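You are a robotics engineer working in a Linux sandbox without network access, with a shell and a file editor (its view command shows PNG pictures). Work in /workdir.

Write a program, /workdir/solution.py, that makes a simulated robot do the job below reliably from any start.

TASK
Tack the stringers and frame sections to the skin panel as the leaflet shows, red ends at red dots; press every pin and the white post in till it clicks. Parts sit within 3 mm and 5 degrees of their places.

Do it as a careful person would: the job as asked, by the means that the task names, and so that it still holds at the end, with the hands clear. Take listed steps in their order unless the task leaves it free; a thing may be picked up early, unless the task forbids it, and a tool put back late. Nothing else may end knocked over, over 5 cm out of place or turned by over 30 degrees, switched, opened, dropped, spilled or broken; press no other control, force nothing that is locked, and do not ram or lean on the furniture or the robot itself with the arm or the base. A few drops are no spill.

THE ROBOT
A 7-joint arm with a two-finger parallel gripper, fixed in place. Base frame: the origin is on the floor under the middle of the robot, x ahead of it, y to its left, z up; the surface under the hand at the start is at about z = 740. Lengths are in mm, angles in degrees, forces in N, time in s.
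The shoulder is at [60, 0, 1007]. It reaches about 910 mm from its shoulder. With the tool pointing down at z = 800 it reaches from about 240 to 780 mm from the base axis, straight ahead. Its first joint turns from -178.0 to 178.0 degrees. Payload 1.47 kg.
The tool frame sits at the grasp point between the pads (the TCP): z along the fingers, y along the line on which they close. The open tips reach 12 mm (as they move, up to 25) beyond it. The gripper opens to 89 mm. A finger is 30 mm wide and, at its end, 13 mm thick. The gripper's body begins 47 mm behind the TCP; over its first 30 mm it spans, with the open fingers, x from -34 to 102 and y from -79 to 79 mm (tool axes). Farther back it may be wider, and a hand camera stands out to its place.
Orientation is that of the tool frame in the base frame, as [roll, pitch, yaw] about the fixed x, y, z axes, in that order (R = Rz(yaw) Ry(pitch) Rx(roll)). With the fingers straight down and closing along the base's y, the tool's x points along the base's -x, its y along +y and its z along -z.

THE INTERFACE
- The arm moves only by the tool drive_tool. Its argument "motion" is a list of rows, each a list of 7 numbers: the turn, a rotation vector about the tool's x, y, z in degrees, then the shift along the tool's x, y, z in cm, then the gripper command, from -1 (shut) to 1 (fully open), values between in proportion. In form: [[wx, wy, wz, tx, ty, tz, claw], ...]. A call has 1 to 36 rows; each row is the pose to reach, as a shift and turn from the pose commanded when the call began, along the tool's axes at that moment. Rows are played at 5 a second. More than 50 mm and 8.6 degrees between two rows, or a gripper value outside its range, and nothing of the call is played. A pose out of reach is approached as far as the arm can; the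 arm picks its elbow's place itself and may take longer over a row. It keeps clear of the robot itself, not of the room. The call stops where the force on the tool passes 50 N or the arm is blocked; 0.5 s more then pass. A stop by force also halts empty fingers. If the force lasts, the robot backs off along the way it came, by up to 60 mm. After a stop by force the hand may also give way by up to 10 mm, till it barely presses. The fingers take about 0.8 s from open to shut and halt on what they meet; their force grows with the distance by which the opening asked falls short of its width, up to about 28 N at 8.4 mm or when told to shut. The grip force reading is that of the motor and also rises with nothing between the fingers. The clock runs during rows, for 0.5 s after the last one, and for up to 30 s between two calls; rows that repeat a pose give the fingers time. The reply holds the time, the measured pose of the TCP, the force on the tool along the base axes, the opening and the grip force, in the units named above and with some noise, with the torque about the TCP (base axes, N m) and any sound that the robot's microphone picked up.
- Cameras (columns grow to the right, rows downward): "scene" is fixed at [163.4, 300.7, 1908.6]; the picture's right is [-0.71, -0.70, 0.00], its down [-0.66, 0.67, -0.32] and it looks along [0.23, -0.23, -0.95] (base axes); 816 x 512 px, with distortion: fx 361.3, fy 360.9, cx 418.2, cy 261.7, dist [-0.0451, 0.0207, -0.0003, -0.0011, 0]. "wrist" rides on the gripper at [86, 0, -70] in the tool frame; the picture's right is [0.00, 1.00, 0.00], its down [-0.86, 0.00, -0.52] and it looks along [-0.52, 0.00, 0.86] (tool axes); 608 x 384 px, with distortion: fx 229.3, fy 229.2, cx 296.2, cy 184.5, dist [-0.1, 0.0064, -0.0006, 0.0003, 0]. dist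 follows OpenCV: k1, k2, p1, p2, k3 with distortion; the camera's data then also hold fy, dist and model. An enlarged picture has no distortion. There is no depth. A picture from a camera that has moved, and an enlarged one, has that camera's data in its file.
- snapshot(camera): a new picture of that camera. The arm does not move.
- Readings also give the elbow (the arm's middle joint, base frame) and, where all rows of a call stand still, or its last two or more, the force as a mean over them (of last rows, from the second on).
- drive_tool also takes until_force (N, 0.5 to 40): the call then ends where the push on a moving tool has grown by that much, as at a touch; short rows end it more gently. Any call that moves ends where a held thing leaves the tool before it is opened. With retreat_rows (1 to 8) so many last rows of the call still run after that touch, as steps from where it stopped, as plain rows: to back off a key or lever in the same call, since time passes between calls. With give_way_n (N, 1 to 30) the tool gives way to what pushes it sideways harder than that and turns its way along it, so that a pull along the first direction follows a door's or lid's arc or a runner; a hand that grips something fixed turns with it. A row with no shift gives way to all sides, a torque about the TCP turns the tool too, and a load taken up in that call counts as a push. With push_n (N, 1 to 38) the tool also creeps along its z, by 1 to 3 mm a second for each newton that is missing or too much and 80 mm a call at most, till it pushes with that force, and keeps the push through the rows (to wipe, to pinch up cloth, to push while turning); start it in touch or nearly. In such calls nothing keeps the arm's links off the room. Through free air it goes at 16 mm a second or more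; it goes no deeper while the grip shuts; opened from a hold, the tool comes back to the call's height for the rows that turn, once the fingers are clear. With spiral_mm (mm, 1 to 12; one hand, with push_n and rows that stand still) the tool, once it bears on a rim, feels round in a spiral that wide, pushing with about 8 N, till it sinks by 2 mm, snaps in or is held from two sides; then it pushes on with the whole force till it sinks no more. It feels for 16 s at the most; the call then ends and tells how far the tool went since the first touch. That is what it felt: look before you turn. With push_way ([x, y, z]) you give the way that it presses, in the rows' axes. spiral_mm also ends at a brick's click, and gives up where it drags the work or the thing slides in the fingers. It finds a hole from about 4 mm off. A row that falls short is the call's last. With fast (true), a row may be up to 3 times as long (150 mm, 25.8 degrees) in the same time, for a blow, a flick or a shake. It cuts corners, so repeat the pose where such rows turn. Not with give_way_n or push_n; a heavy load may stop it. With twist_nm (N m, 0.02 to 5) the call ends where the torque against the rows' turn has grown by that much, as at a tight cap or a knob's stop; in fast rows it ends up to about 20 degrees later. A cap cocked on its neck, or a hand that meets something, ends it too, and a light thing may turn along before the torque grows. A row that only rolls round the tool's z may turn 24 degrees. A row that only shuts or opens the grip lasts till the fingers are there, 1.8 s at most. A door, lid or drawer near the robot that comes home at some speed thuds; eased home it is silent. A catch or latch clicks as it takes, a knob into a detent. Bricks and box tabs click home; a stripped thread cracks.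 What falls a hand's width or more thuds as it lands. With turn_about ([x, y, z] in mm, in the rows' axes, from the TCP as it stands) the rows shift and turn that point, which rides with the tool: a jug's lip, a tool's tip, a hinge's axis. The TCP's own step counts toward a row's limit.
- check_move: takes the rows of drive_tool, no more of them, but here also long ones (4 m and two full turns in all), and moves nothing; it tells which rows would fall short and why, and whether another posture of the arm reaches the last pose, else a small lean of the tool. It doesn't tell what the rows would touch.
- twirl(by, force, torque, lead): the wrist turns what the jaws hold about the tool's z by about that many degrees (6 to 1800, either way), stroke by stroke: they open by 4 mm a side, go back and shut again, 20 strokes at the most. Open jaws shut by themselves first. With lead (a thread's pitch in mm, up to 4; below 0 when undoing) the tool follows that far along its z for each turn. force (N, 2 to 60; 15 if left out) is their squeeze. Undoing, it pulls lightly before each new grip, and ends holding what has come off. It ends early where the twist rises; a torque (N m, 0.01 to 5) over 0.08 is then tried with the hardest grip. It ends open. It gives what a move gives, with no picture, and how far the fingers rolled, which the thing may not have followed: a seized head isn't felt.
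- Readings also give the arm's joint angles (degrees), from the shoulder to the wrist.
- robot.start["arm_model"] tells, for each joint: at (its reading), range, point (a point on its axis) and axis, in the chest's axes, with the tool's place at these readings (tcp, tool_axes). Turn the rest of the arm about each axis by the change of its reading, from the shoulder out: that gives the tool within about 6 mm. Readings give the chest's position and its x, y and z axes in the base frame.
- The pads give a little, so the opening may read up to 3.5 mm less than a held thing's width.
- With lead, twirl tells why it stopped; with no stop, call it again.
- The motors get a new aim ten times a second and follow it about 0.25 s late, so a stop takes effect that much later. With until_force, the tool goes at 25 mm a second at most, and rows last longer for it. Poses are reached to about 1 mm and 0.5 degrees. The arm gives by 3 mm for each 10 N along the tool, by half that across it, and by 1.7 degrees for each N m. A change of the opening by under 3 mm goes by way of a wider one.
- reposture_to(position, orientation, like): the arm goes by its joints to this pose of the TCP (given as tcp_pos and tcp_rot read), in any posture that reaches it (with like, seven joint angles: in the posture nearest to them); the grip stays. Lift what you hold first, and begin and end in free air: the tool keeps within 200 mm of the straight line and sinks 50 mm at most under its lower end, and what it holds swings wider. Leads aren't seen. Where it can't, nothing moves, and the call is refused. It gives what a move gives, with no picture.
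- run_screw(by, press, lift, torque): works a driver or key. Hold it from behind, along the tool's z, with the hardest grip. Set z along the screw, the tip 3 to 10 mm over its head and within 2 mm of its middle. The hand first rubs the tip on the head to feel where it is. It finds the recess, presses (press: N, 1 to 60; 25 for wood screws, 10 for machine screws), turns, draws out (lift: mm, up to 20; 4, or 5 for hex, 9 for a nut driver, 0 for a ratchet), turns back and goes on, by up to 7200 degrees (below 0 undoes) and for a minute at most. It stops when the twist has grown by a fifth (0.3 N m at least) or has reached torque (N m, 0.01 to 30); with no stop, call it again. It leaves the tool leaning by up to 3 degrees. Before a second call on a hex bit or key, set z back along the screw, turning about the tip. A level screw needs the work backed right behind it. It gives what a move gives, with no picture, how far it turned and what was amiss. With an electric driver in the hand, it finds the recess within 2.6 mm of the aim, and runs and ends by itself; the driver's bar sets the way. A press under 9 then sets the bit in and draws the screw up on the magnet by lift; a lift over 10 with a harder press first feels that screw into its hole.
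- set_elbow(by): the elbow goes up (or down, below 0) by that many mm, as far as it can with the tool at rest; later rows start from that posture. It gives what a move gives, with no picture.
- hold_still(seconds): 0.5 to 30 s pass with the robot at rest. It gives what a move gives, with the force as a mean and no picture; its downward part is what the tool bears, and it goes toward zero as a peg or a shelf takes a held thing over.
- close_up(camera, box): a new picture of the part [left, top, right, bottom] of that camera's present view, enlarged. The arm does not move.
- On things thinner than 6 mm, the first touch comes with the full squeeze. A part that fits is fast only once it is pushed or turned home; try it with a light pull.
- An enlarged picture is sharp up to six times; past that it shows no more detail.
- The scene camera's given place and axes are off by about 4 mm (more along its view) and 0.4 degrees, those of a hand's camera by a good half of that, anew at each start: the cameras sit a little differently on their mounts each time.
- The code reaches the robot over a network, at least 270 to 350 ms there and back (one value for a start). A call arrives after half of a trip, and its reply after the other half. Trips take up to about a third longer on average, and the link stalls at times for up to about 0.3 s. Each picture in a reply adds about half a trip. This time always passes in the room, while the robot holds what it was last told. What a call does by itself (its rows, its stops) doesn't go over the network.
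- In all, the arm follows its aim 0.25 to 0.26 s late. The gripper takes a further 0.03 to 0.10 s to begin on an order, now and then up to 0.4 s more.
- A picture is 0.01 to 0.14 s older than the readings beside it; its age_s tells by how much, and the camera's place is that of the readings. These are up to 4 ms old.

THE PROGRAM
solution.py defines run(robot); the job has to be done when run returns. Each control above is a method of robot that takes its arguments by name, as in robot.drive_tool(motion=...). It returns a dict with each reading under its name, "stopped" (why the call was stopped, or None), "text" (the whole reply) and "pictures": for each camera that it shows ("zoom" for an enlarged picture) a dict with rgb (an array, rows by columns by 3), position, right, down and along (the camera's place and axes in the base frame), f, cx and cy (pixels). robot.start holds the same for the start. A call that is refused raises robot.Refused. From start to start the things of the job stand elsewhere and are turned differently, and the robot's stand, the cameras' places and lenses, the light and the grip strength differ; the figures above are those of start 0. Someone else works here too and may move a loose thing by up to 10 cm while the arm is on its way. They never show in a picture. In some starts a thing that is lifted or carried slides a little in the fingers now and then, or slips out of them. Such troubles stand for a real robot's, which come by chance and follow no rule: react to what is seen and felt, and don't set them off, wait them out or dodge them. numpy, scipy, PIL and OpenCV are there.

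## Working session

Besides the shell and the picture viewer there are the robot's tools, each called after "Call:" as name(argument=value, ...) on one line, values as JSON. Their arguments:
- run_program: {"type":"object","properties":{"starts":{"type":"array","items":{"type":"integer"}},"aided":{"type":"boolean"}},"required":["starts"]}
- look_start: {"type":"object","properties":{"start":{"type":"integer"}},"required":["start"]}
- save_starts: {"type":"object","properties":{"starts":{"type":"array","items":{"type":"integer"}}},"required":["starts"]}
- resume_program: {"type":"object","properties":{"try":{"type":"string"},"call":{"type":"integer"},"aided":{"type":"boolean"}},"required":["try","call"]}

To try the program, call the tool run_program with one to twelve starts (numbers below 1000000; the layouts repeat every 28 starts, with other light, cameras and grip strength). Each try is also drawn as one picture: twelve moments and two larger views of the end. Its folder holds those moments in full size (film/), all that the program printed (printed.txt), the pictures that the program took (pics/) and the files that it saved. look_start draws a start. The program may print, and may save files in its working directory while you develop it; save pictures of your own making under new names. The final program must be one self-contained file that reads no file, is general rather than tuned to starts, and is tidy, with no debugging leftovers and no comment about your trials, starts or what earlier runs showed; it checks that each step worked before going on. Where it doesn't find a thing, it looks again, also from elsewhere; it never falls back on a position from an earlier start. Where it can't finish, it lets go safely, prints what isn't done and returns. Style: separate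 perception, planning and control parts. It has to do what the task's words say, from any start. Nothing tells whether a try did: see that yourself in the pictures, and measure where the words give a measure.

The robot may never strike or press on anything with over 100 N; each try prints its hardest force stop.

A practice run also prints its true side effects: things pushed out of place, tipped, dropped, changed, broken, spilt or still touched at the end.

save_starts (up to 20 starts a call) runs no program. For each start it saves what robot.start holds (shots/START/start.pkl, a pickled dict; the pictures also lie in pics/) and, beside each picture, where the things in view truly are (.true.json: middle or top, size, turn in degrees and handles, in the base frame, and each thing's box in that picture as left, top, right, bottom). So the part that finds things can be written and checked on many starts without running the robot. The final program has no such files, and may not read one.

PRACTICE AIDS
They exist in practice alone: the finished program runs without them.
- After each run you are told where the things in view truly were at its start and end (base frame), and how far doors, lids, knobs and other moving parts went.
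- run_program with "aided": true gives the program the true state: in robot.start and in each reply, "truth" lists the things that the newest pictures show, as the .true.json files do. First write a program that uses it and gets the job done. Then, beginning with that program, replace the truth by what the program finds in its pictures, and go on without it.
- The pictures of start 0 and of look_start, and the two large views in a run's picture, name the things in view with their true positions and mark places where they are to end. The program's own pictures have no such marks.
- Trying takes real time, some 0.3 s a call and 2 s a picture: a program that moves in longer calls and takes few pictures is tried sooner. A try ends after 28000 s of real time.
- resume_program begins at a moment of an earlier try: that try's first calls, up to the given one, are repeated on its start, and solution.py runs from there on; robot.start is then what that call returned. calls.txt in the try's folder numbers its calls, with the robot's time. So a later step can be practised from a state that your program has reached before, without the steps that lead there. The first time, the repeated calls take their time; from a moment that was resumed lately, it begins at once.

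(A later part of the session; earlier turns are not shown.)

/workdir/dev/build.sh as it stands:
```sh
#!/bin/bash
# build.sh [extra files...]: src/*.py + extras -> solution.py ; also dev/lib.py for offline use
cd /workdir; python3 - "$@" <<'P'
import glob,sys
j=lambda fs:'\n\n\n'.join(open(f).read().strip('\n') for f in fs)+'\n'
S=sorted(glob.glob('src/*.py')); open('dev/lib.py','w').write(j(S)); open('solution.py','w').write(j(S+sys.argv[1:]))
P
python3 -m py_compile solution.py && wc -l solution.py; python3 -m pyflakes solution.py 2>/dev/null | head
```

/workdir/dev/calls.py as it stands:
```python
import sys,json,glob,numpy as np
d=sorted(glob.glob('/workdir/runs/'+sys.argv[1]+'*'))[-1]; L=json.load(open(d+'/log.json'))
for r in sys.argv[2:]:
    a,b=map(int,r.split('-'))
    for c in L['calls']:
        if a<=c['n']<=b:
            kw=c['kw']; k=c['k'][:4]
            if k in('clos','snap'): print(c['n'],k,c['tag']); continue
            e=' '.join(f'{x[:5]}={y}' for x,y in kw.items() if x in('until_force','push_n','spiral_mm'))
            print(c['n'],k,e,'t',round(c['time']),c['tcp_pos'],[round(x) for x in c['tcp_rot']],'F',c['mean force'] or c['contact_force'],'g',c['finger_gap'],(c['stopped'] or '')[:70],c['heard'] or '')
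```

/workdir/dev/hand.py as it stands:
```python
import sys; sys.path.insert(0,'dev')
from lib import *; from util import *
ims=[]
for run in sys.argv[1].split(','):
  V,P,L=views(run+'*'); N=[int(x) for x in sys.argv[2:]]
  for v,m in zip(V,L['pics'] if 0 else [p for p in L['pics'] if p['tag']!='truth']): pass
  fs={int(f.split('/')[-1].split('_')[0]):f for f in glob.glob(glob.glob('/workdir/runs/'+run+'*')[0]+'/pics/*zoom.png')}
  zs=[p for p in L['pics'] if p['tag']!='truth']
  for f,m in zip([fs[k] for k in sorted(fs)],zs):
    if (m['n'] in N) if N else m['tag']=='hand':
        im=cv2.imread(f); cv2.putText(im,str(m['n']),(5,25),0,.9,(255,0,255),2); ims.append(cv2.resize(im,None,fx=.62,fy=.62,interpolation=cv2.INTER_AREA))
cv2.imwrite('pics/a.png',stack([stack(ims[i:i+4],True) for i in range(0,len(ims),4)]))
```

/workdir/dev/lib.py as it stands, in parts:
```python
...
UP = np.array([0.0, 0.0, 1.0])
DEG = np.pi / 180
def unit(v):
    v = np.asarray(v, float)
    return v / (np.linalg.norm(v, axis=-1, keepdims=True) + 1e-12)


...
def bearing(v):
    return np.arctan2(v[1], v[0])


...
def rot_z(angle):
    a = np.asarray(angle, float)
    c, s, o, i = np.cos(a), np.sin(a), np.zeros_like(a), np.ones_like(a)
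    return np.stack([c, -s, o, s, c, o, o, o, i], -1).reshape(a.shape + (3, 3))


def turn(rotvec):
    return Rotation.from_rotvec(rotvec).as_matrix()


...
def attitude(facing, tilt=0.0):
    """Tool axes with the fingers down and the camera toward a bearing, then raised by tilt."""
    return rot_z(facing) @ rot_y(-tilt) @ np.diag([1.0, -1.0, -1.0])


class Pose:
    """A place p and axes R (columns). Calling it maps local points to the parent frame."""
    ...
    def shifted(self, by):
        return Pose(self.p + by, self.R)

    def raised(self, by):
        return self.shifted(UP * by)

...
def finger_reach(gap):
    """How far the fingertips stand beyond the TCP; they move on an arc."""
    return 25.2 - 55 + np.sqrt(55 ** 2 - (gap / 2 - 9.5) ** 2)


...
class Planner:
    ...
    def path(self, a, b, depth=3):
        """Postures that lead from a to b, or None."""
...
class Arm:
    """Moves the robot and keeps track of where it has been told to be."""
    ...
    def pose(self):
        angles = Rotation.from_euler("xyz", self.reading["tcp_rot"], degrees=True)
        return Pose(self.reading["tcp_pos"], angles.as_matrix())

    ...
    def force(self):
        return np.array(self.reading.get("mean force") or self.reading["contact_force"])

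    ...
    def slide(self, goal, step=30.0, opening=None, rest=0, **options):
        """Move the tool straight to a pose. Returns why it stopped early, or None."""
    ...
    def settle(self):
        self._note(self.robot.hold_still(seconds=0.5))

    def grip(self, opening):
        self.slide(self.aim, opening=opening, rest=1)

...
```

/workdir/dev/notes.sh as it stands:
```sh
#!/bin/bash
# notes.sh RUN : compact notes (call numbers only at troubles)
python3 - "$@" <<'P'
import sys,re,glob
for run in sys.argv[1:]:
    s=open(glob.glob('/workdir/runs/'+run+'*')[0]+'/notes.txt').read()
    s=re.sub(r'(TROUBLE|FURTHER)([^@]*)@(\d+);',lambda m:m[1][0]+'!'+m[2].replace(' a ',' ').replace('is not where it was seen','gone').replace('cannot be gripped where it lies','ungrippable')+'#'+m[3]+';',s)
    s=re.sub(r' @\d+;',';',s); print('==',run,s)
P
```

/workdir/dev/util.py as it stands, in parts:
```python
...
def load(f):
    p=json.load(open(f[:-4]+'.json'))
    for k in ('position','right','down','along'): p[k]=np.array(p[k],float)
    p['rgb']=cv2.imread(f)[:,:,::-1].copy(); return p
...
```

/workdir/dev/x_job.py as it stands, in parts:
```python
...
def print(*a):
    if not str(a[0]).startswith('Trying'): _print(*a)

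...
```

```bash
cd /workdir && dev/notes.sh 021_start1 | cut -c1-200 | head -24;  dev/notes.sh 021_start2 | cut -c1-420 | tail -n +9 | head -20
```

```text
== 021_start1 
survey s2 g5 f2 b6 w1; bar 4.4; spiral 2.3; T! the stringer does not go over its dowels #68; bar 0.7; bar 0.8; 
gold  90 482 -16 82 D 0.0 0.8 26; m 0.0 -1.0 53 91; in 5.3 3.5; m 0.0 -1.7 49 27; press 0.3 snap; 
gold  270 343 -16 84 D 0.0 2.6 26; m 0.1 -1.4 50 95; in 4.9 3.5; m -0.2 0.0 49 34; press 0.5 snap; 
gold  -26 479 -16 83 D 0.0 2.8 26; m -0.2 -1.7 50 90; in 5.1 3.5; m -0.4 0.0 46 39; press 0.3 snap; 
gold  -174 195 -16 83 S 0.0 0.3 26; T! gold pin has left the fingers #253; 
gold  -47 280 -16 80 D 0.0 1.6 26; m 0.0 -1.4 50 85; in 4.6 3.5; m -0.1 -0.3 47 33; press 0.2 snap; 
gold  126 413 -16 89 S 0.2 1.0 22; 
gold  -22 259 -16 83 D 0.3 1.1 26; m 0.2 -2.2 44 81; in 5.2 3.5; m 0.2 -0.9 44 29; press 4.3 ; press 4.2 ; press 2.9 ; T! gold pin did not click #364; 
gold  -90 412 -16 84 S 2.0 0.7 62; 
gold  -40 281 -16 80 D 0.3 1.2 26; m 0.1 -1.7 47 93; in 47.8 3.5; m -1.2 2.6 40 86; in 10.1 3.5; m -3.3 6.1 15 72; T! the gold pin has moved in the fingers #431; 
gold  -22 261 -16 82 D 0.3 1.2 26; m 0.2 -1.3 44 91; in 48.6 3.5; m -0.5 0.4 40 92; in 47.6 3.5; m -1.1 2.2 35 83; in 32.6 3.5; m -2.4 5.2 20 75; T! the gold pin has moved in the fingers #478; 
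gold  -22 260 -16 82 D 0.3 1.1 26; m 0.0 -2.2 45 86; in 49.0 3.5; m -0.6 1.7 38 85; in 33.2 3.5; m -1.8 3.9 28 71; in 14.2 3.5; m -4.0 -4.3 16 29; T! the gold pin has moved in the fingers #529; 
gold  -14 260 -16 81 D 0.3 1.2 26; m 0.2 -2.2 49 84; in 49.3 3.5; m -0.9 2.2 44 82; in 34.4 3.5; m -1.6 4.3 30 73; in 16.7 3.5; m -3.5 -6.5 22 57; T! the gold pin has moved in the fingers #577; 
gold  -15 260 -16 81 D 0.3 1.1 26; m 0.1 -2.2 46 88; in 48.0 3.5; m -1.3 2.2 39 88; in 32.8 3.5; m -2.2 2.6 30 75; in 13.7 3.5; m -4.4 -2.6 18 30; T! the gold pin has moved in the fingers #626; 
gold  -16 261 -16 82 D 0.3 1.2 26; m 0.1 -1.7 46 88; in 49.1 3.5; m -0.7 1.3 42 85; in 32.9 3.5; m -2.4 5.2 26 70; in 14.4 3.5; m -4.1 -3.9 18 46; T! the gold pin has moved in the fingers #676; 
gold  -15 260 -16 81 D 0.3 1.1 26; m 0.3 -1.3 45 84; in 48.3 3.5; m -0.8 2.2 41 86; in 32.4 3.5; m -1.9 3.5 22 72; in 14.2 3.5; m -3.9 -4.8 16 53; T! the gold pin has moved in the fingers #726; 
survey s0 g1 f2 b5 w1; T! gold pin gone #770; 
gold  -15 261 -16 82 D 0.3 1.1 26; m 0.3 -2.6 47 88; in 48.8 3.5; m -0.7 1.3 38 85; in 47.9 3.5; m -1.3 3.5 31 76; in 18.4 3.5; m -2.7 0.4 21 70; T! the gold pin has moved in the fingers #816; 
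gold  -16 260 -16 80 D 0.3 0.9 26; m 0.2 -1.7 43 92; in 48.1 3.5; m -0.3 1.7 42 90; in 33.2 3.5; m -1.4 4.3 30 80; in 16.8 3.5; m -1.7 0.9 17 64; T! the gold pin has moved in the fingers #866; 
gold  -20 260 -16 82 D 0.3 1.2 26; m 0.3 -2.2 47 82; in 49.0 3.5; m -0.6 1.3 43 85; in 47.8 3.5; m -1.5 3.0 34 75; in 16.3 3.5; m -3.5 -6.5 16 28; T! the gold pin has moved in the fingers #915; 
gold  -14 260 -16 80 D 0.3 1.1 26; T! gold pin has left the fingers #943; 
gold  -21 258 -16 81 D 0.0 1.4 26; m -0.1 -0.7 46 76; in 48.5 6.0; m -0.7 1.0 42 65; in 47.4 6.0; m -1.5 3.1 36 61; in 15.9 6.0; m -4.2 -2.8 18 44; T! the gold pin has moved in the fingers #988; 
gold  -14 260 -16 82 D 0.3 1.0 26; m 0.2 -2.2 49 87; in 48.5 3.5; m -1.0 1.7 42 86; in 33.6 3.5; m -2.0 4.3 30 74; in 14.4 3.5; m -4.1 -3.9 19 31; T! the gold pin has moved in the fingers #1038; 
gold  -76 257 -16 81 D 0.0 2.7 26; m 0.3 -1.1 44 76; in 5.5 3.5; m 0.2 -0.4 45 29; press -0.1 snap; 
survey s0 g1 f2 b6 w0; 
gold  227 403 -16 82 S 1.9 0.2 62; 
gold  -78 279 -16 83 D 0.3 2.0 26; m 0.5 -1.3 42 72; in 14.7 3.5; m 0.3 0.9 40 72; in 14.6 3.5; m 0.0 2.2 43 69; in 14.3 3.5; m -0.3 4.0 29 68; in 13.3 3.5; m -0.4 4.9 27 70; in 10.0 3.5; m -0.7 4.4 26 68; in 7.9 3.5; m -1.7 4.4 12 72; T! the gold pin has moved in the fingers #468; 
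gold  -80 260 -16 80 D 0.3 1.9 26; m 0.5 -1.8 41 89; in 5.5 3.5; m 0.0 -0.9 40 31; press -0.0 snap; bar 0.3; bar 0.4; 
black -78 -282 -16 68 S 0.0 0.1 26; T! black pin was not gripped #576; 
black -181 -239 -16 73 D 0.0 0.7 26; m 0.3 -0.7 40 65; in 6.4 3.5; m 0.2 -1.1 38 27; press -0.5 snap; 
black -162 -326 -16 77 S 0.0 0.2 26; 
black -84 264 -16 78 D 0.3 2.4 26; m 0.5 -1.8 38 78; in 5.5 3.5; m 0.2 -0.9 39 22; press -0.4 snap; 
black -83 -220 -16 73 S 0.0 0.2 26; 
black -81 260 -16 77 D 0.3 1.9 26; m 0.5 -1.8 46 86; in 6.4 3.5; m 0.3 -2.7 40 28; press -0.6 snap; 
black -54 -430 -16 73 S 0.0 0.6 26; 
black -78 257 -16 75 S 0.0 0.1 26; 
black -80 260 -16 77 S 0.0 0.1 26; T! black pin does not stay where it is laid #835; 
black -81 259 -16 79 S 0.0 0.1 26; T! black pin has left the fingers #854; T! no place to look from #865; T! no place to look from #870; T! no place to look from #875; T! no place to look from #880; T! no place to look from #885; T! no place to look from #890; 
survey s0 g0 f0 b3 w1; T! no place to look from #926; T! no place to look from #931; T! no place to look from #936; T! no place to look from #941; T! no place to look from #946; T! no place to look from #951; T! no place to look from #956; T! no place to look from #961; 
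survey s0 g0 f0 b3 w0; T! no place to look from #997; T! no place to look from #1002; T! no place to look from #1007; T! no place to look from #1012; T! no place to look from #1017; T! no place to look from #1022; T! no place to look from #1027; T! no place to look from #1032; 
survey s0 g0 f0 b6 w1; T! no place to look from #1065; T! no place to look from #1070; T! no place to look from #1075; T! no place to look from #1080; T! no place to look from #1085; T! no place to look from #1090; T! no place to look from #1095; T! no place to look from #1100;
```

```bash
cd /workdir && python3 dev/calls.py 021_start8 52-86 | cut -c1-210; python3 - <<'E'
import json
L=json.load(open('/workdir/runs/021_start8/log.json'))
for p in L['pics']:
    if p['tag']=='truth': print(p['n'],[{k:t[k] for k in t if k not in('box',)} for t in p['truth'] if t['name']=='stringer'])
print(L['panel'][0])
E
ls runs/021_start8/pics | head -40 | tr '\n' ' '; ls runs/021_start8/film
```

```text
52 driv  t 87 [519.0, 124.7, 919.3] [171, 2, -119] F [0.05, -0.02, -0.02] g 30.0  
53 repo  t 91 [485.9, 140.7, 824.7] [180, 0, 0] F [0.1, -0.7, 0.2] g 30.0  
54 hold  t 92 [485.8, 140.5, 824.7] [-180, 0, 0] F [0.09, 0.13, -0.07] g 30.0  
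55 hold  t 93 [485.8, 140.5, 824.7] [-180, 0, 0] F [-0.06, 0.01, -0.06] g 30.0  
56 clos 
57 driv until=10 t 97 [485.9, 142.6, 787.5] [-180, 0, 0] F [0.3, -0.5, 0.1] g 30.0  
58 driv  t 98 [486.0, 142.5, 787.7] [-180, 0, 0] F [0.09, 0.16, -0.13] g 30.0  
59 driv until=4 t 100 [484.9, 140.8, 769.3] [-180, 0, 0] F [0.7, 0.3, 0.5] g 30.0  
60 driv  t 102 [484.9, 140.5, 769.8] [180, 0, 0] F [-0.3, -0.35, 0.63] g 8.7  
61 driv  t 103 [487.3, 141.0, 825.0] [-180, 0, 0] F [0.5, 0.1, 0.2] g 0.0  
62 snap truth
63 driv  t 105 [487.6, 141.1, 825.0] [-180, 0, 0] F [0.1, 0.4, 0.2] g 0.0 stopped in row 1: the held thing left the tool; the commanded pose is  
64 repo  t 107 [430.2, 173.3, 1030.6] [180, -15, -30] F [1.0, 0.2, -0.3] g 0.0  
65 hold  t 108 [430.4, 173.5, 1029.7] [180, -14, -30] F [0.01, 0.0, -0.07] g 0.0  
66 clos 
67 hold  t 110 [430.4, 173.5, 1029.8] [180, -14, -30] F [-0.2, -0.2, -0.09] g 0.0  
68 clos 
69 repo  t 113 [452.3, 189.3, 918.6] [-171, 3, -61] F [0.6, 0.6, 0.6] g 0.0  
70 hold  t 114 [452.6, 189.4, 919.2] [-170, 3, -61] F [-0.21, 0.26, 0.11] g 0.0  
71 clos 
72 driv  t 117 [452.6, 189.4, 919.2] [-170, 3, -61] F [-0.04, -0.12, 0.23] g 30.0  
73 repo  t 119 [486.7, 206.2, 824.6] [-180, 0, 0] F [0.0, -0.5, 0.2] g 30.0  
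74 hold  t 120 [486.4, 206.1, 824.7] [-180, 0, 0] F [0.04, -0.26, 0.31] g 30.0  
75 hold  t 122 [486.4, 206.1, 824.6] [-180, 0, 0] F [0.01, -0.19, -0.24] g 30.0  
76 clos 
77 driv until=10 t 125 [486.2, 205.7, 786.0] [180, 0, 0] F [0.1, 0.7, -1.1] g 30.0  
78 driv  t 126 [486.3, 205.7, 786.3] [180, 0, 0] F [0.23, -0.04, -0.23] g 30.0  
79 driv until=4 t 128 [484.6, 205.6, 769.6] [180, 0, 0] F [-0.1, 0.2, -0.4] g 30.0  
80 driv  t 130 [484.7, 205.2, 770.3] [180, 0, 0] F [-0.43, -0.37, 0.96] g 8.8  
81 driv  t 131 [484.8, 205.6, 825.9] [180, 0, 0] F [-0.8, -0.1, -0.9] g 8.8  
82 repo  t 134 [539.6, -107.4, 846.6] [180, 0, -90] F [0.0, 0.3, 0.5] g 0.3 the held thing left the tool; the commanded pose is now the measured o 
83 snap truth
84 driv  t 136 [540.7, -107.1, 849.6] [-180, 0, -90] F [-0.5, 0.4, 0.5] g 0.3  
85 driv  t 136 [539.8, -107.1, 849.5] [180, 0, -90] F [0.7, 0.2, 0.3] g 0.3  
86 repo  t 138 [507.5, -50.7, 1030.3] [-180, -14, -60] F [0.4, 0.5, 0.8] g 0.3  
62 [{'name': 'stringer', 'centre': [488.0, 171.0, 752.0], 'size': [320.0, 27.0, 22.0], 'yaw': -1.0, 'tilt': 64, 'foot_top_z': [735.0, 768.0]}, {'name': 'stringer', 'centre': [486.0, 196.0, 751.0], 'size': [320.0, 27.0, 22.0], 'yaw': 0.0, 'tilt': 0, 'foot_top_z': [740.0, 762.0]}]
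83 [{'name': 'stringer', 'centre': [487.0, 166.0, 750.0], 'size': [320.0, 27.0, 22.0], 'yaw': 0.0, 'tilt': 73, 'foot_top_z': [734.0, 767.0]}, {'name': 'stringer', 'centre': [524.0, 107.0, 766.0], 'size': [320.0, 27.0, 22.0], 'yaw': -22.0, 'tilt': 131, 'foot_top_z': [748.0, 783.0]}]
[475.91801928479225, -108.41985518851685, 761.7761361118708]
000_scene.json 000_scene.png 000_wrist.json 000_wrist.png 003_zoom.json 003_zoom.png 007_zoom.json 007_zoom.png 011_zoom.json 011_zoom.png 014_zoom.json 014_zoom.png 018_zoom.json 018_zoom.png 022_zoom.json 022_zoom.png 026_zoom.json 026_zoom.png 029_zoom.json 029_zoom.png 033_zoom.json 033_zoom.png 037_zoom.json 037_zoom.png 040_zoom.json 040_zoom.png 044_zoom.json 044_zoom.png 048_zoom.json 048_zoom.png 051_zoom.json 051_zoom.png 055_zoom.json 055_zoom.png 059_zoom.json 059_zoom.png 063_zoom.json 063_zoom.png 069_zoom.json 069_zoom.png 00_0s.png
01_20s.png
02_44s.png
03_65s.png
04_91s.png
05_104s.png
06_134s.png
07_151s.png
08_179s.png
09_219s.png
10_290s.png
11_332s.png
```

```bash
cd /workdir && python3 - <<'E'
import cv2,sys; sys.path.insert(0,'dev')
from util import stack
ims=[cv2.imread(f'runs/021_start8/film/{n}.png') for n in ('05_104s','06_134s')]
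print(ims[0].shape)
import glob
fs=sorted(glob.glob('runs/021_start8/pics/*.png')); print([f.split('/')[-1] for f in fs[17:32]])
E
python3 dev/hand.py 021_start8 56 68 76 88
```

```text
(400, 640, 3)
['059_zoom.png', '063_zoom.png', '069_zoom.png', '077_scene.png', '081_zoom.png', '084_zoom.png', '087_zoom.png', '093_zoom.png', '102_scene.png', '107_zoom.png', '110_zoom.png', '113_zoom.png', '117_zoom.png', '120_zoom.png', '124_zoom.png']
```

View /workdir/pics/a.png

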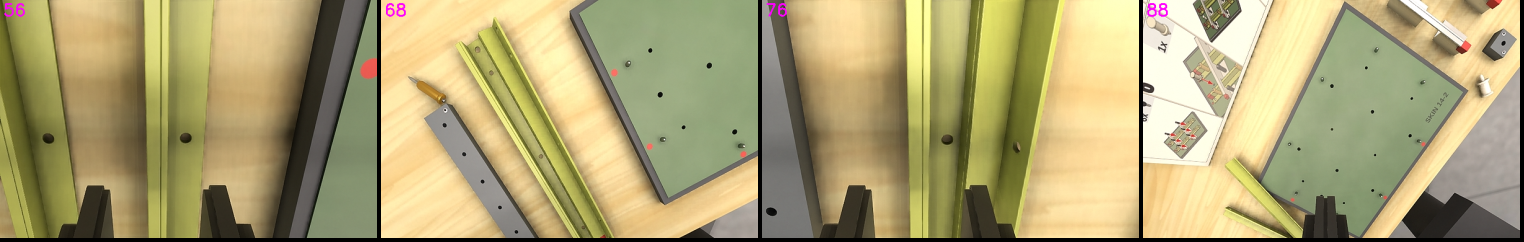

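```bash
cd /workdir && python3 - <<'E'
import json,glob
for d in sorted(glob.glob('runs/02[01]_*')):
    L=json.load(open(d+'/log.json')); C=L['calls']; out=[]; lifts=0; T=0
    for a,b in zip(C,C[1:]):
        if a['finger_gap'] is None or b['finger_gap'] is None: continue
    R=[c for c in C if c['finger_gap'] is not None]
    held=False
    for a,b in zip(R,R[1:]):
        if not held and b['finger_force']>15 and b['finger_gap']>5 and a['finger_gap']>b['finger_gap']+3: held=True; t0=b['time']; g=b['finger_gap']; f=b['finger_force']; lifts+=1
        elif held and (b['finger_gap']>g+3.5 or b['finger_gap']<3):
            held=False; T+=b['time']-t0
            if b['finger_gap']<3: out.append(f'OUT lift{lifts} g{g} n{b["n"]} {b["k"][:4]} dt{a["time"]-t0:.0f}-{b["time"]-t0:.0f} z{a["tcp_pos"][2]:.0f}-{b["tcp_pos"][2]:.0f}')
    print(d[5:],'force',f,'lifts',lifts,'T',round(T),out)
E
sed -n '60,63p;80,83p' runs/021_start8/calls.txt | cut -c1-260
```

```text
020_start0 force 28.6 lifts 21 T 391 []
020_start1 force 27.9 lifts 9 T 179 []
020_start3 force 24.7 lifts 22 T 458 []
021_start0 force 28.1 lifts 26 T 509 []
021_start1 force 28.1 lifts 42 T 1845 ['OUT lift7 g14.5 n253 driv dt7-10 z822-779', 'OUT lift22 g14.2 n945 driv dt4-5 z824-825', 'OUT lift31 g13.7 n1439 driv dt50-52 z823-783', 'OUT lift37 g13.6 n1741 repo dt4-7 z824-871']
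021_start2 force 27.7 lifts 23 T 521 ['OUT lift23 g13.9 n854 driv dt1-4 z766-822']
021_start6 force 27.5 lifts 11 T 199 []
021_start7 force 28.3 lifts 8 T 168 []
021_start8 force 28.1 lifts 2 T 6 ['OUT lift1 g8.7 n61 driv dt0-2 z770-825', 'OUT lift2 g8.8 n82 repo dt2-4 z826-847']
60 101.6 s drive_tool
61 103.2 s drive_tool
62 103.6 s snapshot
63 104.9 s drive_tool
80 129.7 s drive_tool
81 131.3 s drive_tool
82 133.7 s reposture_to
83 134.2 s snapshot
```

```bash
cd /workdir && cat > dev/x_e1.py <<'E'
def note(*a): pass
def run(robot):
    arm = Arm(robot); home = arm.aim; out = []
    for i in range(8):
        arm.grip(0); g = [arm.gap]
        arm.slide(home.raised(55), 15); g.append(arm.gap)
        if arm.gap < 4: out.append(g); break
        arm.slide(Pose(home.p + [0, 0, 55], rot_z(0.7) @ home.R), 15); g.append(arm.gap)
        if arm.gap < 4: out.append(g); break
        arm.slide(home.raised(55), 15); g.append(arm.gap)
        if arm.gap < 4: out.append(g); break
        arm.slide(home.raised(14), 15); arm.slide(home.raised(-3), 3, until_force=3); g.append(round(arm.pose.p[2] - home.p[2], 1))
        arm.grip(25); arm.slide(home, 5); out.append(g)
    print(out)
E
dev/build.sh dev/x_e1.py
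```

```text
2135 solution.py
```

Call:
resume_program(try="021_start8", call=59, aided=true)

```text
start 8: the program ran to its end; ended at 96 s after 2 calls; force stops 0; side effects: none; picture: runs/022_start8/film.png
truly, at the start (base frame, mm): stringer middle [486.0, 131.0, 751.0], turned 0.0 degrees; frame section middle [511.0, -344.0, 760.0], turned -90.0 degrees; stringer middle [486.0, 196.0, 751.0], turned 0.0 degrees; frame section middle [511.0, -416.0, 760.0], turned -90.0 degrees; gold tack pin middle [315.0, 289.0, 746.0], turned 140.0 degrees; gold tack pin middle [290.0, 247.0, 746.0], turned 28.0 degrees; gold tack pin middle [401.0, 329.0, 746.0], turned -49.0 degrees; gold tack pin middle [632.0, 274.0, 746.0], turned -64.0 degrees; gold tack pin middle [367.0, 358.0, 746.0], turned -90.0 degrees; gold tack pin middle [332.0, 341.0, 746.0], turned 52.0 degrees; black tack pin middle [682.0, -504.0, 746.0], turned -19.0 degrees; black tack pin middle [733.0, -411.0, 746.0], turned 149.0 degrees; black tack pin middle [306.0, -511.0, 746.0], turned 130.0 degrees; black tack pin middle [379.0, -607.0, 746.0], turned 162.0 degrees; black tack pin middle [345.0, -460.0, 746.0], turned -110.0 degrees; black tack pin middle [487.0, -591.0, 746.0], turned 94.0 degrees
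truly, at the end (base frame, mm): stringer middle [487.0, 133.0, 744.0], turned -1.0 degrees; frame section middle [511.0, -344.0, 760.0], turned -90.0 degrees; stringer middle [486.0, 196.0, 751.0], turned 0.0 degrees; frame section middle [511.0, -416.0, 760.0], turned -90.0 degrees; gold tack pin middle [315.0, 289.0, 746.0], turned 140.0 degrees; gold tack pin middle [290.0, 247.0, 746.0], turned 28.0 degrees; gold tack pin middle [401.0, 329.0, 746.0], turned -49.0 degrees; gold tack pin middle [632.0, 274.0, 746.0], turned -64.0 degrees; gold tack pin middle [367.0, 358.0, 746.0], turned -90.0 degrees; gold tack pin middle [332.0, 341.0, 746.0], turned 52.0 degrees; black tack pin middle [682.0, -504.0, 746.0], turned -19.0 degrees; black tack pin middle [733.0, -411.0, 746.0], turned 149.0 degrees; black tack pin middle [306.0, -511.0, 746.0], turned 130.0 degrees; black tack pin middle [379.0, -607.0, 746.0], turned 162.0 degrees; black tack pin middle [345.0, -460.0, 746.0], turned -110.0 degrees; black tack pin middle [487.0, -591.0, 746.0], turned 94.0 degrees
[[8.7, 0.0]]
```

```bash
cd /workdir && cat > dev/x_e1.py <<'E'
def note(*a): pass
def run(robot):
    arm = Arm(robot); home = arm.aim; out = []
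    arm.grip(0)
    for h in (2, 4, 7, 10, 14, 18, 24, 30, 40, 55, 55, 55):
        arm.slide(home.raised(h), 3)
        t = min(robot.snapshot(camera='wrist')['truth'], key=lambda t: np.linalg.norm(t['centre'] - arm.pose.p))
        print(h, arm.reading['time'], arm.gap, arm.reading['finger_force'], arm.force[2], t['centre'], t['tilt'])
        if arm.gap < 3: break
E
dev/build.sh dev/x_e1.py
```

```text
2130 solution.py
```

Call:
resume_program(try="021_start8", call=59, aided=true)

```text
start 8: the program ran to its end; ended at 118 s after 25 calls; force stops 0; side effects: skin stringer0 is still touched; picture: runs/023_start8/film.png
truly, at the start (base frame, mm): stringer middle [486.0, 131.0, 751.0], turned 0.0 degrees; frame section middle [511.0, -344.0, 760.0], turned -90.0 degrees; stringer middle [486.0, 196.0, 751.0], turned 0.0 degrees; frame section middle [511.0, -416.0, 760.0], turned -90.0 degrees; gold tack pin middle [315.0, 289.0, 746.0], turned 140.0 degrees; gold tack pin middle [290.0, 247.0, 746.0], turned 28.0 degrees; gold tack pin middle [401.0, 329.0, 746.0], turned -49.0 degrees; gold tack pin middle [632.0, 274.0, 746.0], turned -64.0 degrees; gold tack pin middle [367.0, 358.0, 746.0], turned -90.0 degrees; gold tack pin middle [332.0, 341.0, 746.0], turned 52.0 degrees; black tack pin middle [682.0, -504.0, 746.0], turned -19.0 degrees; black tack pin middle [733.0, -411.0, 746.0], turned 149.0 degrees; black tack pin middle [306.0, -511.0, 746.0], turned 130.0 degrees; black tack pin middle [379.0, -607.0, 746.0], turned 162.0 degrees; black tack pin middle [345.0, -460.0, 746.0], turned -110.0 degrees; black tack pin middle [487.0, -591.0, 746.0], turned 94.0 degrees
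truly, at the end (base frame, mm): stringer middle [487.0, 132.0, 806.0], turned 0.0 degrees; frame section middle [511.0, -344.0, 760.0], turned -90.0 degrees; stringer middle [486.0, 196.0, 751.0], turned 0.0 degrees; frame section middle [511.0, -416.0, 760.0], turned -90.0 degrees; gold tack pin middle [315.0, 289.0, 746.0], turned 140.0 degrees; gold tack pin middle [401.0, 329.0, 746.0], turned -49.0 degrees; gold tack pin middle [632.0, 274.0, 746.0], turned -64.0 degrees; gold tack pin middle [367.0, 358.0, 746.0], turned -90.0 degrees; gold tack pin middle [332.0, 341.0, 746.0], turned 52.0 degrees; black tack pin middle [682.0, -504.0, 746.0], turned -19.0 degrees; black tack pin middle [733.0, -411.0, 746.0], turned 149.0 degrees; black tack pin middle [306.0, -511.0, 746.0], turned 130.0 degrees; black tack pin middle [379.0, -607.0, 746.0], turned 162.0 degrees; black tack pin middle [345.0, -460.0, 746.0], turned -110.0 degrees; black tack pin middle [487.0, -591.0, 746.0], turned 94.0 degrees; white cable post middle [319.0, -318.0, 749.0], turned -119.0 degrees
2 95.5 8.7 27.7 -0.7 [487.0, 132.0, 753.0] 2
4 97.3 8.7 27.7 -1.4 [487.0, 131.0, 756.0] 2
7 99.3 8.7 28.7 -0.8 [488.0, 133.0, 758.0] 2
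10 101.2 8.7 27.7 -1.4 [487.0, 132.0, 762.0] 2
14 103.0 8.7 27.8 -0.5 [487.0, 132.0, 765.0] 2
18 104.8 8.7 28.1 -1.1 [487.0, 132.0, 769.0] 2
24 106.9 8.7 27.6 -1.0 [487.0, 132.0, 775.0] 2
30 108.9 8.7 28.5 -0.9 [487.0, 132.0, 782.0] 2
40 111.1 8.7 27.7 -0.5 [486.0, 133.0, 791.0] 2
55 113.5 8.7 28.1 -0.8 [487.0, 132.0, 806.0] 2
55 115.2 8.7 28.3 -1.13 [487.0, 132.0, 806.0] 2
55 116.9 8.7 27.7 -0.76 [487.0, 132.0, 806.0] 2
```

```bash
cd /workdir && cat > dev/x_e1.py <<'E'
def note(*a): pass
def run(robot):
    arm = Arm(robot); home = arm.aim.raised(-55); out = []
    def rep(tag):
        t = min(robot.snapshot(camera='wrist')['truth'], key=lambda t: np.linalg.norm(t['centre'] - arm.pose.p))
        out.append(f"{tag}{arm.gap}/{t['centre'][2] - arm.pose.p[2]:.0f}/{t['tilt']}")
        return arm.gap < 3
    for i in range(10):
        arm.slide(home.raised(10), 15); arm.slide(home.raised(-2), 3, until_force=3); arm.grip(25); arm.slide(home, 5); arm.grip(0)
        arm.slide(home.raised(55), 15)
        if rep('L'): break
        arm.slide(Pose(home.p + [0, -100, 55], rot_z(-0.9) @ home.R), 40); arm.slide(home.raised(55), 40)
        if rep('M'): break
    print(*out)
E
dev/build.sh dev/x_e1.py
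```

```text
2135 solution.py
```

Call:
resume_program(try="023_start8", call=84, aided=true)

```text
start 8: the program ran to its end; ended at 277 s after 100 calls; force stops 0; side effects: skin stringer0 is still touched; picture: runs/024_start8/film.png
truly, at the start (base frame, mm): stringer middle [486.0, 131.0, 751.0], turned 0.0 degrees; frame section middle [511.0, -344.0, 760.0], turned -90.0 degrees; stringer middle [486.0, 196.0, 751.0], turned 0.0 degrees; frame section middle [511.0, -416.0, 760.0], turned -90.0 degrees; gold tack pin middle [315.0, 289.0, 746.0], turned 140.0 degrees; gold tack pin middle [290.0, 247.0, 746.0], turned 28.0 degrees; gold tack pin middle [401.0, 329.0, 746.0], turned -49.0 degrees; gold tack pin middle [632.0, 274.0, 746.0], turned -64.0 degrees; gold tack pin middle [367.0, 358.0, 746.0], turned -90.0 degrees; gold tack pin middle [332.0, 341.0, 746.0], turned 52.0 degrees; black tack pin middle [682.0, -504.0, 746.0], turned -19.0 degrees; black tack pin middle [733.0, -411.0, 746.0], turned 149.0 degrees; black tack pin middle [306.0, -511.0, 746.0], turned 130.0 degrees; black tack pin middle [379.0, -607.0, 746.0], turned 162.0 degrees; black tack pin middle [345.0, -460.0, 746.0], turned -110.0 degrees; black tack pin middle [487.0, -591.0, 746.0], turned 94.0 degrees
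truly, at the end (base frame, mm): stringer middle [491.0, 130.0, 807.0], turned 0.0 degrees; frame section middle [511.0, -344.0, 760.0], turned -90.0 degrees; stringer middle [486.0, 196.0, 751.0], turned 0.0 degrees; frame section middle [511.0, -416.0, 760.0], turned -90.0 degrees; gold tack pin middle [315.0, 289.0, 746.0], turned 140.0 degrees; gold tack pin middle [401.0, 329.0, 746.0], turned -49.0 degrees; gold tack pin middle [632.0, 274.0, 746.0], turned -64.0 degrees; gold tack pin middle [367.0, 358.0, 746.0], turned -90.0 degrees; gold tack pin middle [332.0, 341.0, 746.0], turned 52.0 degrees; black tack pin middle [682.0, -504.0, 746.0], turned -19.0 degrees; black tack pin middle [733.0, -411.0, 746.0], turned 149.0 degrees; black tack pin middle [306.0, -511.0, 746.0], turned 130.0 degrees; black tack pin middle [379.0, -607.0, 746.0], turned 162.0 degrees; black tack pin middle [345.0, -460.0, 746.0], turned -110.0 degrees; black tack pin middle [487.0, -591.0, 746.0], turned 94.0 degrees; white cable post middle [319.0, -318.0, 749.0], turned -119.0 degrees
L8.8/-18/2 M8.8/-18/2 L8.9/-19/2 M8.9/-18/2 L9.0/-19/2 M9.0/-18/2 L9.0/-19/2 M9.0/-19/2 L8.9/-19/2 M8.9/-19/2 L8.7/-18/2 M8.7/-18/2 L8.5/-19/2 M8.5/-19/2 L8.7/-20/2 M8.7/-20/2 L8.7/-18/2 M8.7/-18/2 L8.7/-18/2 M8.7/-18/2
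```

```bash
cd /workdir
cat > dev/x_e1.py <<'E'
def note(*a): pass
def run(robot):
    arm = Arm(robot); np.set_printoptions(precision=1, suppress=True)
    def rep(tag):
        t = min(robot.snapshot(camera='wrist')['truth'], key=lambda t: np.linalg.norm(t['centre'] - arm.pose.p))
        print(tag, arm.pose.p, arm.force, t['centre'], t['yaw'], t['tilt'], t['foot_top_z'])
    arm.settle(); rep('start')
    R = attitude(0); tip = finger_reach(0)
    arm.slide(Pose([487, 131, 775 + tip], R), 15)
    arm.slide(Pose([487, 131, 745 + tip], R), 2, until_force=6); rep('touch')
    arm.slide(arm.aim.raised(-3), 2, rest=3); rep('press')
    a = arm.aim
    for d in (3, 6, 10):
        arm.slide(a.shifted([d, 0, 0]), 1); print(arm.force)
    rep('drag'); arm.slide(arm.aim.raised(40), 10)
    arm.slide(Pose([400, 90, 790 + tip], R), 15); arm.slide(Pose([400, 90, 745 + tip], R), 10)
    arm.slide(Pose([400, 90, 730 + tip], R), 2, until_force=6); arm.slide(arm.aim.raised(-3), 2, rest=3); a = arm.aim; print(arm.pose.p[2] - tip, arm.force)
    for d in (3, 6, 10):
        arm.slide(a.shifted([d, 0, 0]), 1); print(arm.force)
    arm.slide(arm.aim.raised(60), 10)
E
dev/build.sh dev/x_e1.py; tail -2 runs/022_start8/calls.txt
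```

```text
2141 solution.py
60 94.4 s drive_tool
61 96.1 s drive_tool
```

Call:
resume_program(try="022_start8", call=61, aided=true)

```text
start 8: the program ran to its end; ended at 130 s after 20 calls; force stops 0; side effects: none; picture: runs/025_start8/film.png
truly, at the start (base frame, mm): stringer middle [486.0, 131.0, 751.0], turned 0.0 degrees; frame section middle [511.0, -344.0, 760.0], turned -90.0 degrees; stringer middle [486.0, 196.0, 751.0], turned 0.0 degrees; frame section middle [511.0, -416.0, 760.0], turned -90.0 degrees; gold tack pin middle [315.0, 289.0, 746.0], turned 140.0 degrees; gold tack pin middle [290.0, 247.0, 746.0], turned 28.0 degrees; gold tack pin middle [401.0, 329.0, 746.0], turned -49.0 degrees; gold tack pin middle [632.0, 274.0, 746.0], turned -64.0 degrees; gold tack pin middle [367.0, 358.0, 746.0], turned -90.0 degrees; gold tack pin middle [332.0, 341.0, 746.0], turned 52.0 degrees; black tack pin middle [682.0, -504.0, 746.0], turned -19.0 degrees; black tack pin middle [733.0, -411.0, 746.0], turned 149.0 degrees; black tack pin middle [306.0, -511.0, 746.0], turned 130.0 degrees; black tack pin middle [379.0, -607.0, 746.0], turned 162.0 degrees; black tack pin middle [345.0, -460.0, 746.0], turned -110.0 degrees; black tack pin middle [487.0, -591.0, 746.0], turned 94.0 degrees
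truly, at the end (base frame, mm): stringer middle [488.0, 166.0, 750.0], turned -1.0 degrees; frame section middle [511.0, -344.0, 760.0], turned -90.0 degrees; stringer middle [486.0, 196.0, 751.0], turned 0.0 degrees; frame section middle [511.0, -416.0, 760.0], turned -90.0 degrees; gold tack pin middle [315.0, 289.0, 746.0], turned 140.0 degrees; gold tack pin middle [290.0, 247.0, 746.0], turned 28.0 degrees; gold tack pin middle [401.0, 329.0, 746.0], turned -49.0 degrees; gold tack pin middle [632.0, 274.0, 746.0], turned -64.0 degrees; gold tack pin middle [367.0, 358.0, 746.0], turned -90.0 degrees; gold tack pin middle [332.0, 341.0, 746.0], turned 52.0 degrees; black tack pin middle [682.0, -504.0, 746.0], turned -19.0 degrees; black tack pin middle [733.0, -411.0, 746.0], turned 149.0 degrees; black tack pin middle [306.0, -511.0, 746.0], turned 130.0 degrees; black tack pin middle [379.0, -607.0, 746.0], turned 162.0 degrees; black tack pin middle [345.0, -460.0, 746.0], turned -110.0 degrees; black tack pin middle [487.0, -591.0, 746.0], turned 94.0 degrees
start [487.1 140.9 824.6] [ 0.1  0.1 -1.1] [489.0, 132.0, 807.0] 0.0 2 [795.0, 818.0]
touch [484.9 131.5 769.1] [ 0.3 -0.4 -0.4] [488.0, 164.0, 750.0] -1.0 73 [734.0, 767.0]
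press [485.2 130.7 766.9] [ 0.4 -0.5  0.4] [488.0, 164.0, 750.0] -1.0 73 [734.0, 767.0]
[-0.3  0.1  0.5]
[ 0.7  0.1 -0.2]
[-0.7  0.1  0.5]
drag [497.6 130.1 766.5] [-0.7  0.1  0.5] [488.0, 166.0, 750.0] -1.0 73 [734.0, 767.0]
740.5266670768725 [-4.1  3.4  8.3]
[-8.7  2.3 11.8]
[-11.3   5.7  14.5]
[-6.8  3.   9.4]
```

```bash
cd /workdir && python3 dev/calls.py 021_start0 66-82 | cut -c1-130; cat > dev/x_tip.py <<'E'
def note(*a): pass
np.set_printoptions(precision=1, suppress=True)
SEC = {'A': (-8.5, 0), 'B': (12, 0), 'C': (18.7, 19), 'D': (18.7, 22), 'E': (9, 22), 'F': (-8.5, 2)}
def rot_x(a): return turn([a, 0, 0])
class X:
    def __init__(s, robot): s.robot = robot; s.arm = Arm(robot); s.arm.opening = 0 if s.arm.reading['finger_force'] > 15 else s.arm.gap
    def truth(s, tag=None, name='stringer'):
        T = [t for t in s.robot.snapshot(camera='wrist')['truth'] if t['name'] == name]
        t = min(T, key=lambda t: np.linalg.norm(t['centre'] - s.arm.pose.p))
        if tag: print(tag, s.arm.gap, s.arm.force, t['centre'], t['yaw'], t['tilt'])
        return t
    def bar(s, tag=None):
        t = s.truth(tag); roll = -73 if abs(t['tilt'] - 73) < 12 else 131 if t['tilt'] > 110 else 0
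        R = rot_z(t['yaw'] * DEG) @ rot_x(roll * DEG); p = np.array(t['centre']) - R @ [0, 5.1, 11]
        pose = Pose(p, R); low = min(pose([0, *v])[2] for v in SEC.values())
        return pose.raised(740 - low)
E
cat > dev/x_e1.py <<'E'
def run(robot):
    x = X(robot); arm = x.arm; tip = finger_reach(0)
    b = x.truth('held'); R0 = arm.aim.R; spot = np.array([450, 200, 0.])
    def drop(angle, z):
        arm.slide(Pose(spot + [0, 0, 860], R0), 30); arm.slide(Pose(spot + [0, 0, 860], rot_x(angle * DEG) @ R0), 30)
        arm.slide(Pose(spot + [0, 0, z], arm.aim.R), 8, until_force=3); print('at', arm.pose.p); arm.grip(40); arm.slide(arm.aim.raised(60), 15); arm.slide(Pose(spot + [0, 0, 860], R0), 30)
    drop(-33, 750)
    bar = x.bar('BC?')
    P, Q = bar([0, *SEC['B']]), bar([0, *SEC['A']]); out = unit((Q - P) * [1, 1, 0])
    def at(theta): return Pose(P + turn(bar.axis * theta * DEG) @ (Q - P) + out * 7 + tip * UP, R0)
    arm.grip(0); arm.slide(at(0).raised(25), 20); arm.slide(at(0).raised(3), 10)
    for th in (0, 15, 30, 45, 58):
        arm.slide(at(th), 1.5); x.truth(th)
    arm.slide(arm.aim.raised(50), 10); bar = x.bar('up?')
    g = Pose(bar([0, 14, 30]), R0); arm.grip(30); arm.slide(g.raised(40), 20); arm.slide(g, 8, until_force=5); arm.grip(0)
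    arm.slide(g.raised(-12), 2, until_force=8); a = arm.aim.raised(-2); arm.slide(a, 2, rest=2)
    for d in (4, 8, 12): arm.slide(a.shifted([d, 0, 0]), 1, rest=0); print(arm.force)
    arm.slide(arm.aim.raised(60), 10)
    drop(78, 825); x.bar('EF?')
E
dev/build.sh dev/x_tip.py dev/x_e1.py
```

```text
66 driv until=10 t 112 [504.4, -72.6, 791.9] [180, 0, -90] F [-4.7, 0.3, 5.8] g 8.6  
67 driv  t 114 [504.3, -72.5, 791.9] [180, 0, -90] F [-0.25, -0.01, 0.08] g 20.9  
68 driv  t 116 [504.8, -72.2, 843.3] [-180, 0, -90] F [-0.5, 0.1, 0.1] g 20.9  
69 repo  t 119 [417.1, 223.8, 919.3] [-171, 2, -61] F [0.3, -0.9, 0.1] g 20.9  
70 hold  t 120 [417.1, 223.7, 919.3] [-171, 2, -61] F [0.1, 0.06, -0.12] g 20.9  
71 clos 
72 driv  t 123 [416.5, 224.5, 919.2] [-171, 2, -61] F [-0.15, 0.03, -0.08] g 30.1  
73 repo  t 125 [448.6, 240.7, 824.4] [180, 0, 1] F [0.4, -0.6, 0.2] g 30.1  
74 hold  t 127 [448.5, 240.7, 824.8] [-180, 0, 0] F [0.33, -0.13, -0.1] g 30.1  
75 hold  t 128 [448.5, 240.7, 824.7] [-180, 0, 0] F [0.03, -0.11, 0.27] g 30.1  
76 clos 
77 driv until=10 t 131 [448.6, 240.5, 786.7] [-180, 0, 0] F [0.7, -0.3, 0.6] g 30.1  
78 driv until=4 t 133 [448.5, 240.6, 769.5] [-180, 0, 0] F [-0.3, 0.0, -0.4] g 30.1  
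79 driv  t 135 [448.4, 240.4, 770.0] [180, 0, 0] F [-0.14, -0.53, 1.03] g 8.7  
80 driv  t 136 [447.8, 240.2, 824.9] [-180, 0, 0] F [-0.3, 0.5, -0.9] g 8.7  
81 repo  t 138 [403.9, -73.0, 846.9] [-180, 0, -90] F [0.9, -0.3, -2.0] g 8.7  
82 hold  t 140 [404.6, -72.6, 846.6] [-180, 0, -90] F [-0.24, -0.03, -1.24] g 8.7  
2158 solution.py
```

Call:
resume_program(try="021_start0", call=80, aided=true)

```text
start 0: the program ran to its end; ended at 194 s after 40 calls; force stops 0; side effects: none; picture: runs/026_start0/film.png
truly, at the start (base frame, mm): stringer middle [451.0, 167.0, 751.0], turned 0.0 degrees; frame section middle [476.0, -309.0, 760.0], turned -90.0 degrees; stringer middle [449.0, 230.0, 751.0], turned 1.0 degrees; frame section middle [476.0, -381.0, 760.0], turned -90.0 degrees; gold tack pin middle [277.0, 263.0, 746.0], turned 118.0 degrees; gold tack pin middle [353.0, 345.0, 746.0], turned 118.0 degrees; gold tack pin middle [303.0, 376.0, 746.0], turned 17.0 degrees; gold tack pin middle [393.0, 411.0, 746.0], turned 22.0 degrees; gold tack pin middle [574.0, 378.0, 746.0], turned -160.0 degrees; gold tack pin middle [262.0, 351.0, 746.0], turned -132.0 degrees; black tack pin middle [375.0, -495.0, 746.0], turned 63.0 degrees; black tack pin middle [281.0, -264.0, 746.0], turned -137.0 degrees; black tack pin middle [692.0, -465.0, 746.0], turned 128.0 degrees; black tack pin middle [666.0, -324.0, 746.0], turned 35.0 degrees; black tack pin middle [666.0, -530.0, 746.0], turned 47.0 degrees; black tack pin middle [408.0, -593.0, 746.0], turned 164.0 degrees
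truly, at the end (base frame, mm): stringer middle [495.0, -73.0, 773.0], turned -90.0 degrees; frame section middle [476.0, -309.0, 760.0], turned -90.0 degrees; stringer middle [450.0, 230.0, 750.0], turned 6.0 degrees; frame section middle [476.0, -381.0, 760.0], turned -90.0 degrees; gold tack pin middle [277.0, 263.0, 746.0], turned 118.0 degrees; gold tack pin middle [353.0, 345.0, 746.0], turned 118.0 degrees; gold tack pin middle [303.0, 376.0, 746.0], turned 17.0 degrees; gold tack pin middle [393.0, 411.0, 746.0], turned 22.0 degrees; gold tack pin middle [574.0, 378.0, 746.0], turned -160.0 degrees; gold tack pin middle [262.0, 351.0, 746.0], turned -132.0 degrees; black tack pin middle [375.0, -495.0, 746.0], turned 63.0 degrees; black tack pin middle [281.0, -264.0, 746.0], turned -137.0 degrees; black tack pin middle [692.0, -465.0, 746.0], turned 128.0 degrees; black tack pin middle [666.0, -324.0, 746.0], turned 35.0 degrees; black tack pin middle [666.0, -530.0, 746.0], turned 47.0 degrees; black tack pin middle [408.0, -593.0, 746.0], turned 164.0 degrees
held 8.7 [-0.1 -0.3 -0.8] [450.0, 232.0, 806.0] 1.0 2
at [450.4 200.1 768.1]
BC? 39.5 [ 0.   0.6 -0.7] [452.0, 182.0, 751.0] 1.0 0
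15 0.2 [-7.5 -2.9 19.7] [452.0, 182.0, 751.0] 1.0 0
30 0.2 [-8.8 -6.6 29.9] [453.0, 183.0, 751.0] 1.0 0
45 0.2 [-8.5 -9.5 34.2] [456.0, 185.0, 751.0] 1.0 0
58 0.2 [ -7.9 -11.3  40.1] [458.0, 187.0, 751.0] 1.0 0
up? 0.2 [-0.2  0.5  0.2] [454.0, 190.0, 751.0] 1.0 0
[-2.4  0.7  7.7]
[-2.4  0.6  7.8]
[-1.8  0.3  5.2]
at [450.7 199.8 824.8]
EF? 39.9 [-0.4 -0.6 -0.4] [450.0, 230.0, 750.0] 6.0 73
```

```bash
cd /workdir
cat > dev/x_e1.py <<'E'
def run(robot):
    x = X(robot); arm = x.arm; tip = finger_reach(0); rng = np.random.default_rng(3)
    R0 = attitude(0); spot = np.array([470, 215, 0.])
    def go(p, step=25, f=12, **k):
        r = arm.slide(p, step, until_force=f, **k)
        if r: print('stop', arm.pose.p, arm.force)
    def axes(bar): return attitude(bearing(bar.axis))
    def drop(angle):
        arm.slide(Pose(spot + [0, 0, 860], R0), 30); arm.slide(Pose(spot + [0, 0, 860], rot_x(angle * DEG) @ R0), 30)
        go(Pose(spot + [0, 0, 812], arm.aim.R)); arm.grip(70); arm.slide(arm.aim.raised(60), 15); arm.slide(Pose(spot + [0, 0, 860], R0), 30)
    drop(60)
    for i in range(9):
        bar = x.bar('now'); roll = np.arctan2(bar.R[2, 1], bar.R[2, 2]) / DEG; R = axes(bar); side = np.cross(UP, unit(bar.axis))
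        if abs(roll) < 5:
            g = Pose(bar([0, 14, 30]), R); arm.grip(30); arm.slide(g.raised(50), 30); go(g); arm.grip(0); arm.slide(g.raised(50), 20); drop(rng.uniform(45, 68))
        elif roll < 0:
            P, Q = bar([0, *SEC['B']]), bar([0, *SEC['A']])
            def at(theta): return Pose(P + turn(bar.axis * theta * DEG) @ (Q - P) - side * 7 + tip * UP, R)
            arm.grip(0); arm.slide(at(0).raised(25), 30)
            for th in (0, 20, 40, 58): go(at(th), 4)
            arm.slide(arm.aim.raised(60), 20)
        else:
            P, Q = bar([0, *SEC['E']]), bar([0, *SEC['C']]); gap = 50
            def at(theta, gap): return Pose(P + turn(bar.axis * theta * DEG) @ (Q - P) + side * (gap / 2 + 4) * np.sign((P - Q) @ side) + finger_reach(gap) * UP, R)
            arm.grip(gap); arm.slide(at(0, gap).raised(30), 30)
            for th in (0, 25, 49): go(at(th, gap), 4)
            go(arm.aim.raised(-1), 2); x.truth('pressed')
            for g in (42, 34, 26): arm.slide(at(49, g).raised(-1), 3, opening=g, rest=1)
            arm.grip(0); x.truth('gripped'); arm.slide(arm.aim.raised(50), 20); x.truth('lifted')
            s = np.sign((P - Q) @ side); Rt = rot_x(45 * DEG * s) @ R0
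            arm.slide(Pose(spot + [0, 0, 840], R0), 30); arm.slide(Pose(spot + [0, 0, 840], Rt), 30); go(Pose(spot + [0, 0, 760], Rt), 15, 4); x.truth('down')
            y = Rt[:, 1] * np.sign(Rt[2, 1]); a = arm.aim.raised(1.5)
            arm.slide(a.shifted(y * 6), 3); arm.grip(33); x.truth('opened')
            go(arm.aim.shifted([0, -s * 22, 14]), 5); x.truth('away'); arm.slide(arm.aim.raised(60), 20); arm.slide(Pose(spot + [0, 0, 860], R0), 30)
E
dev/build.sh dev/x_tip.py dev/x_e1.py
```

```text
2173 solution.py
```

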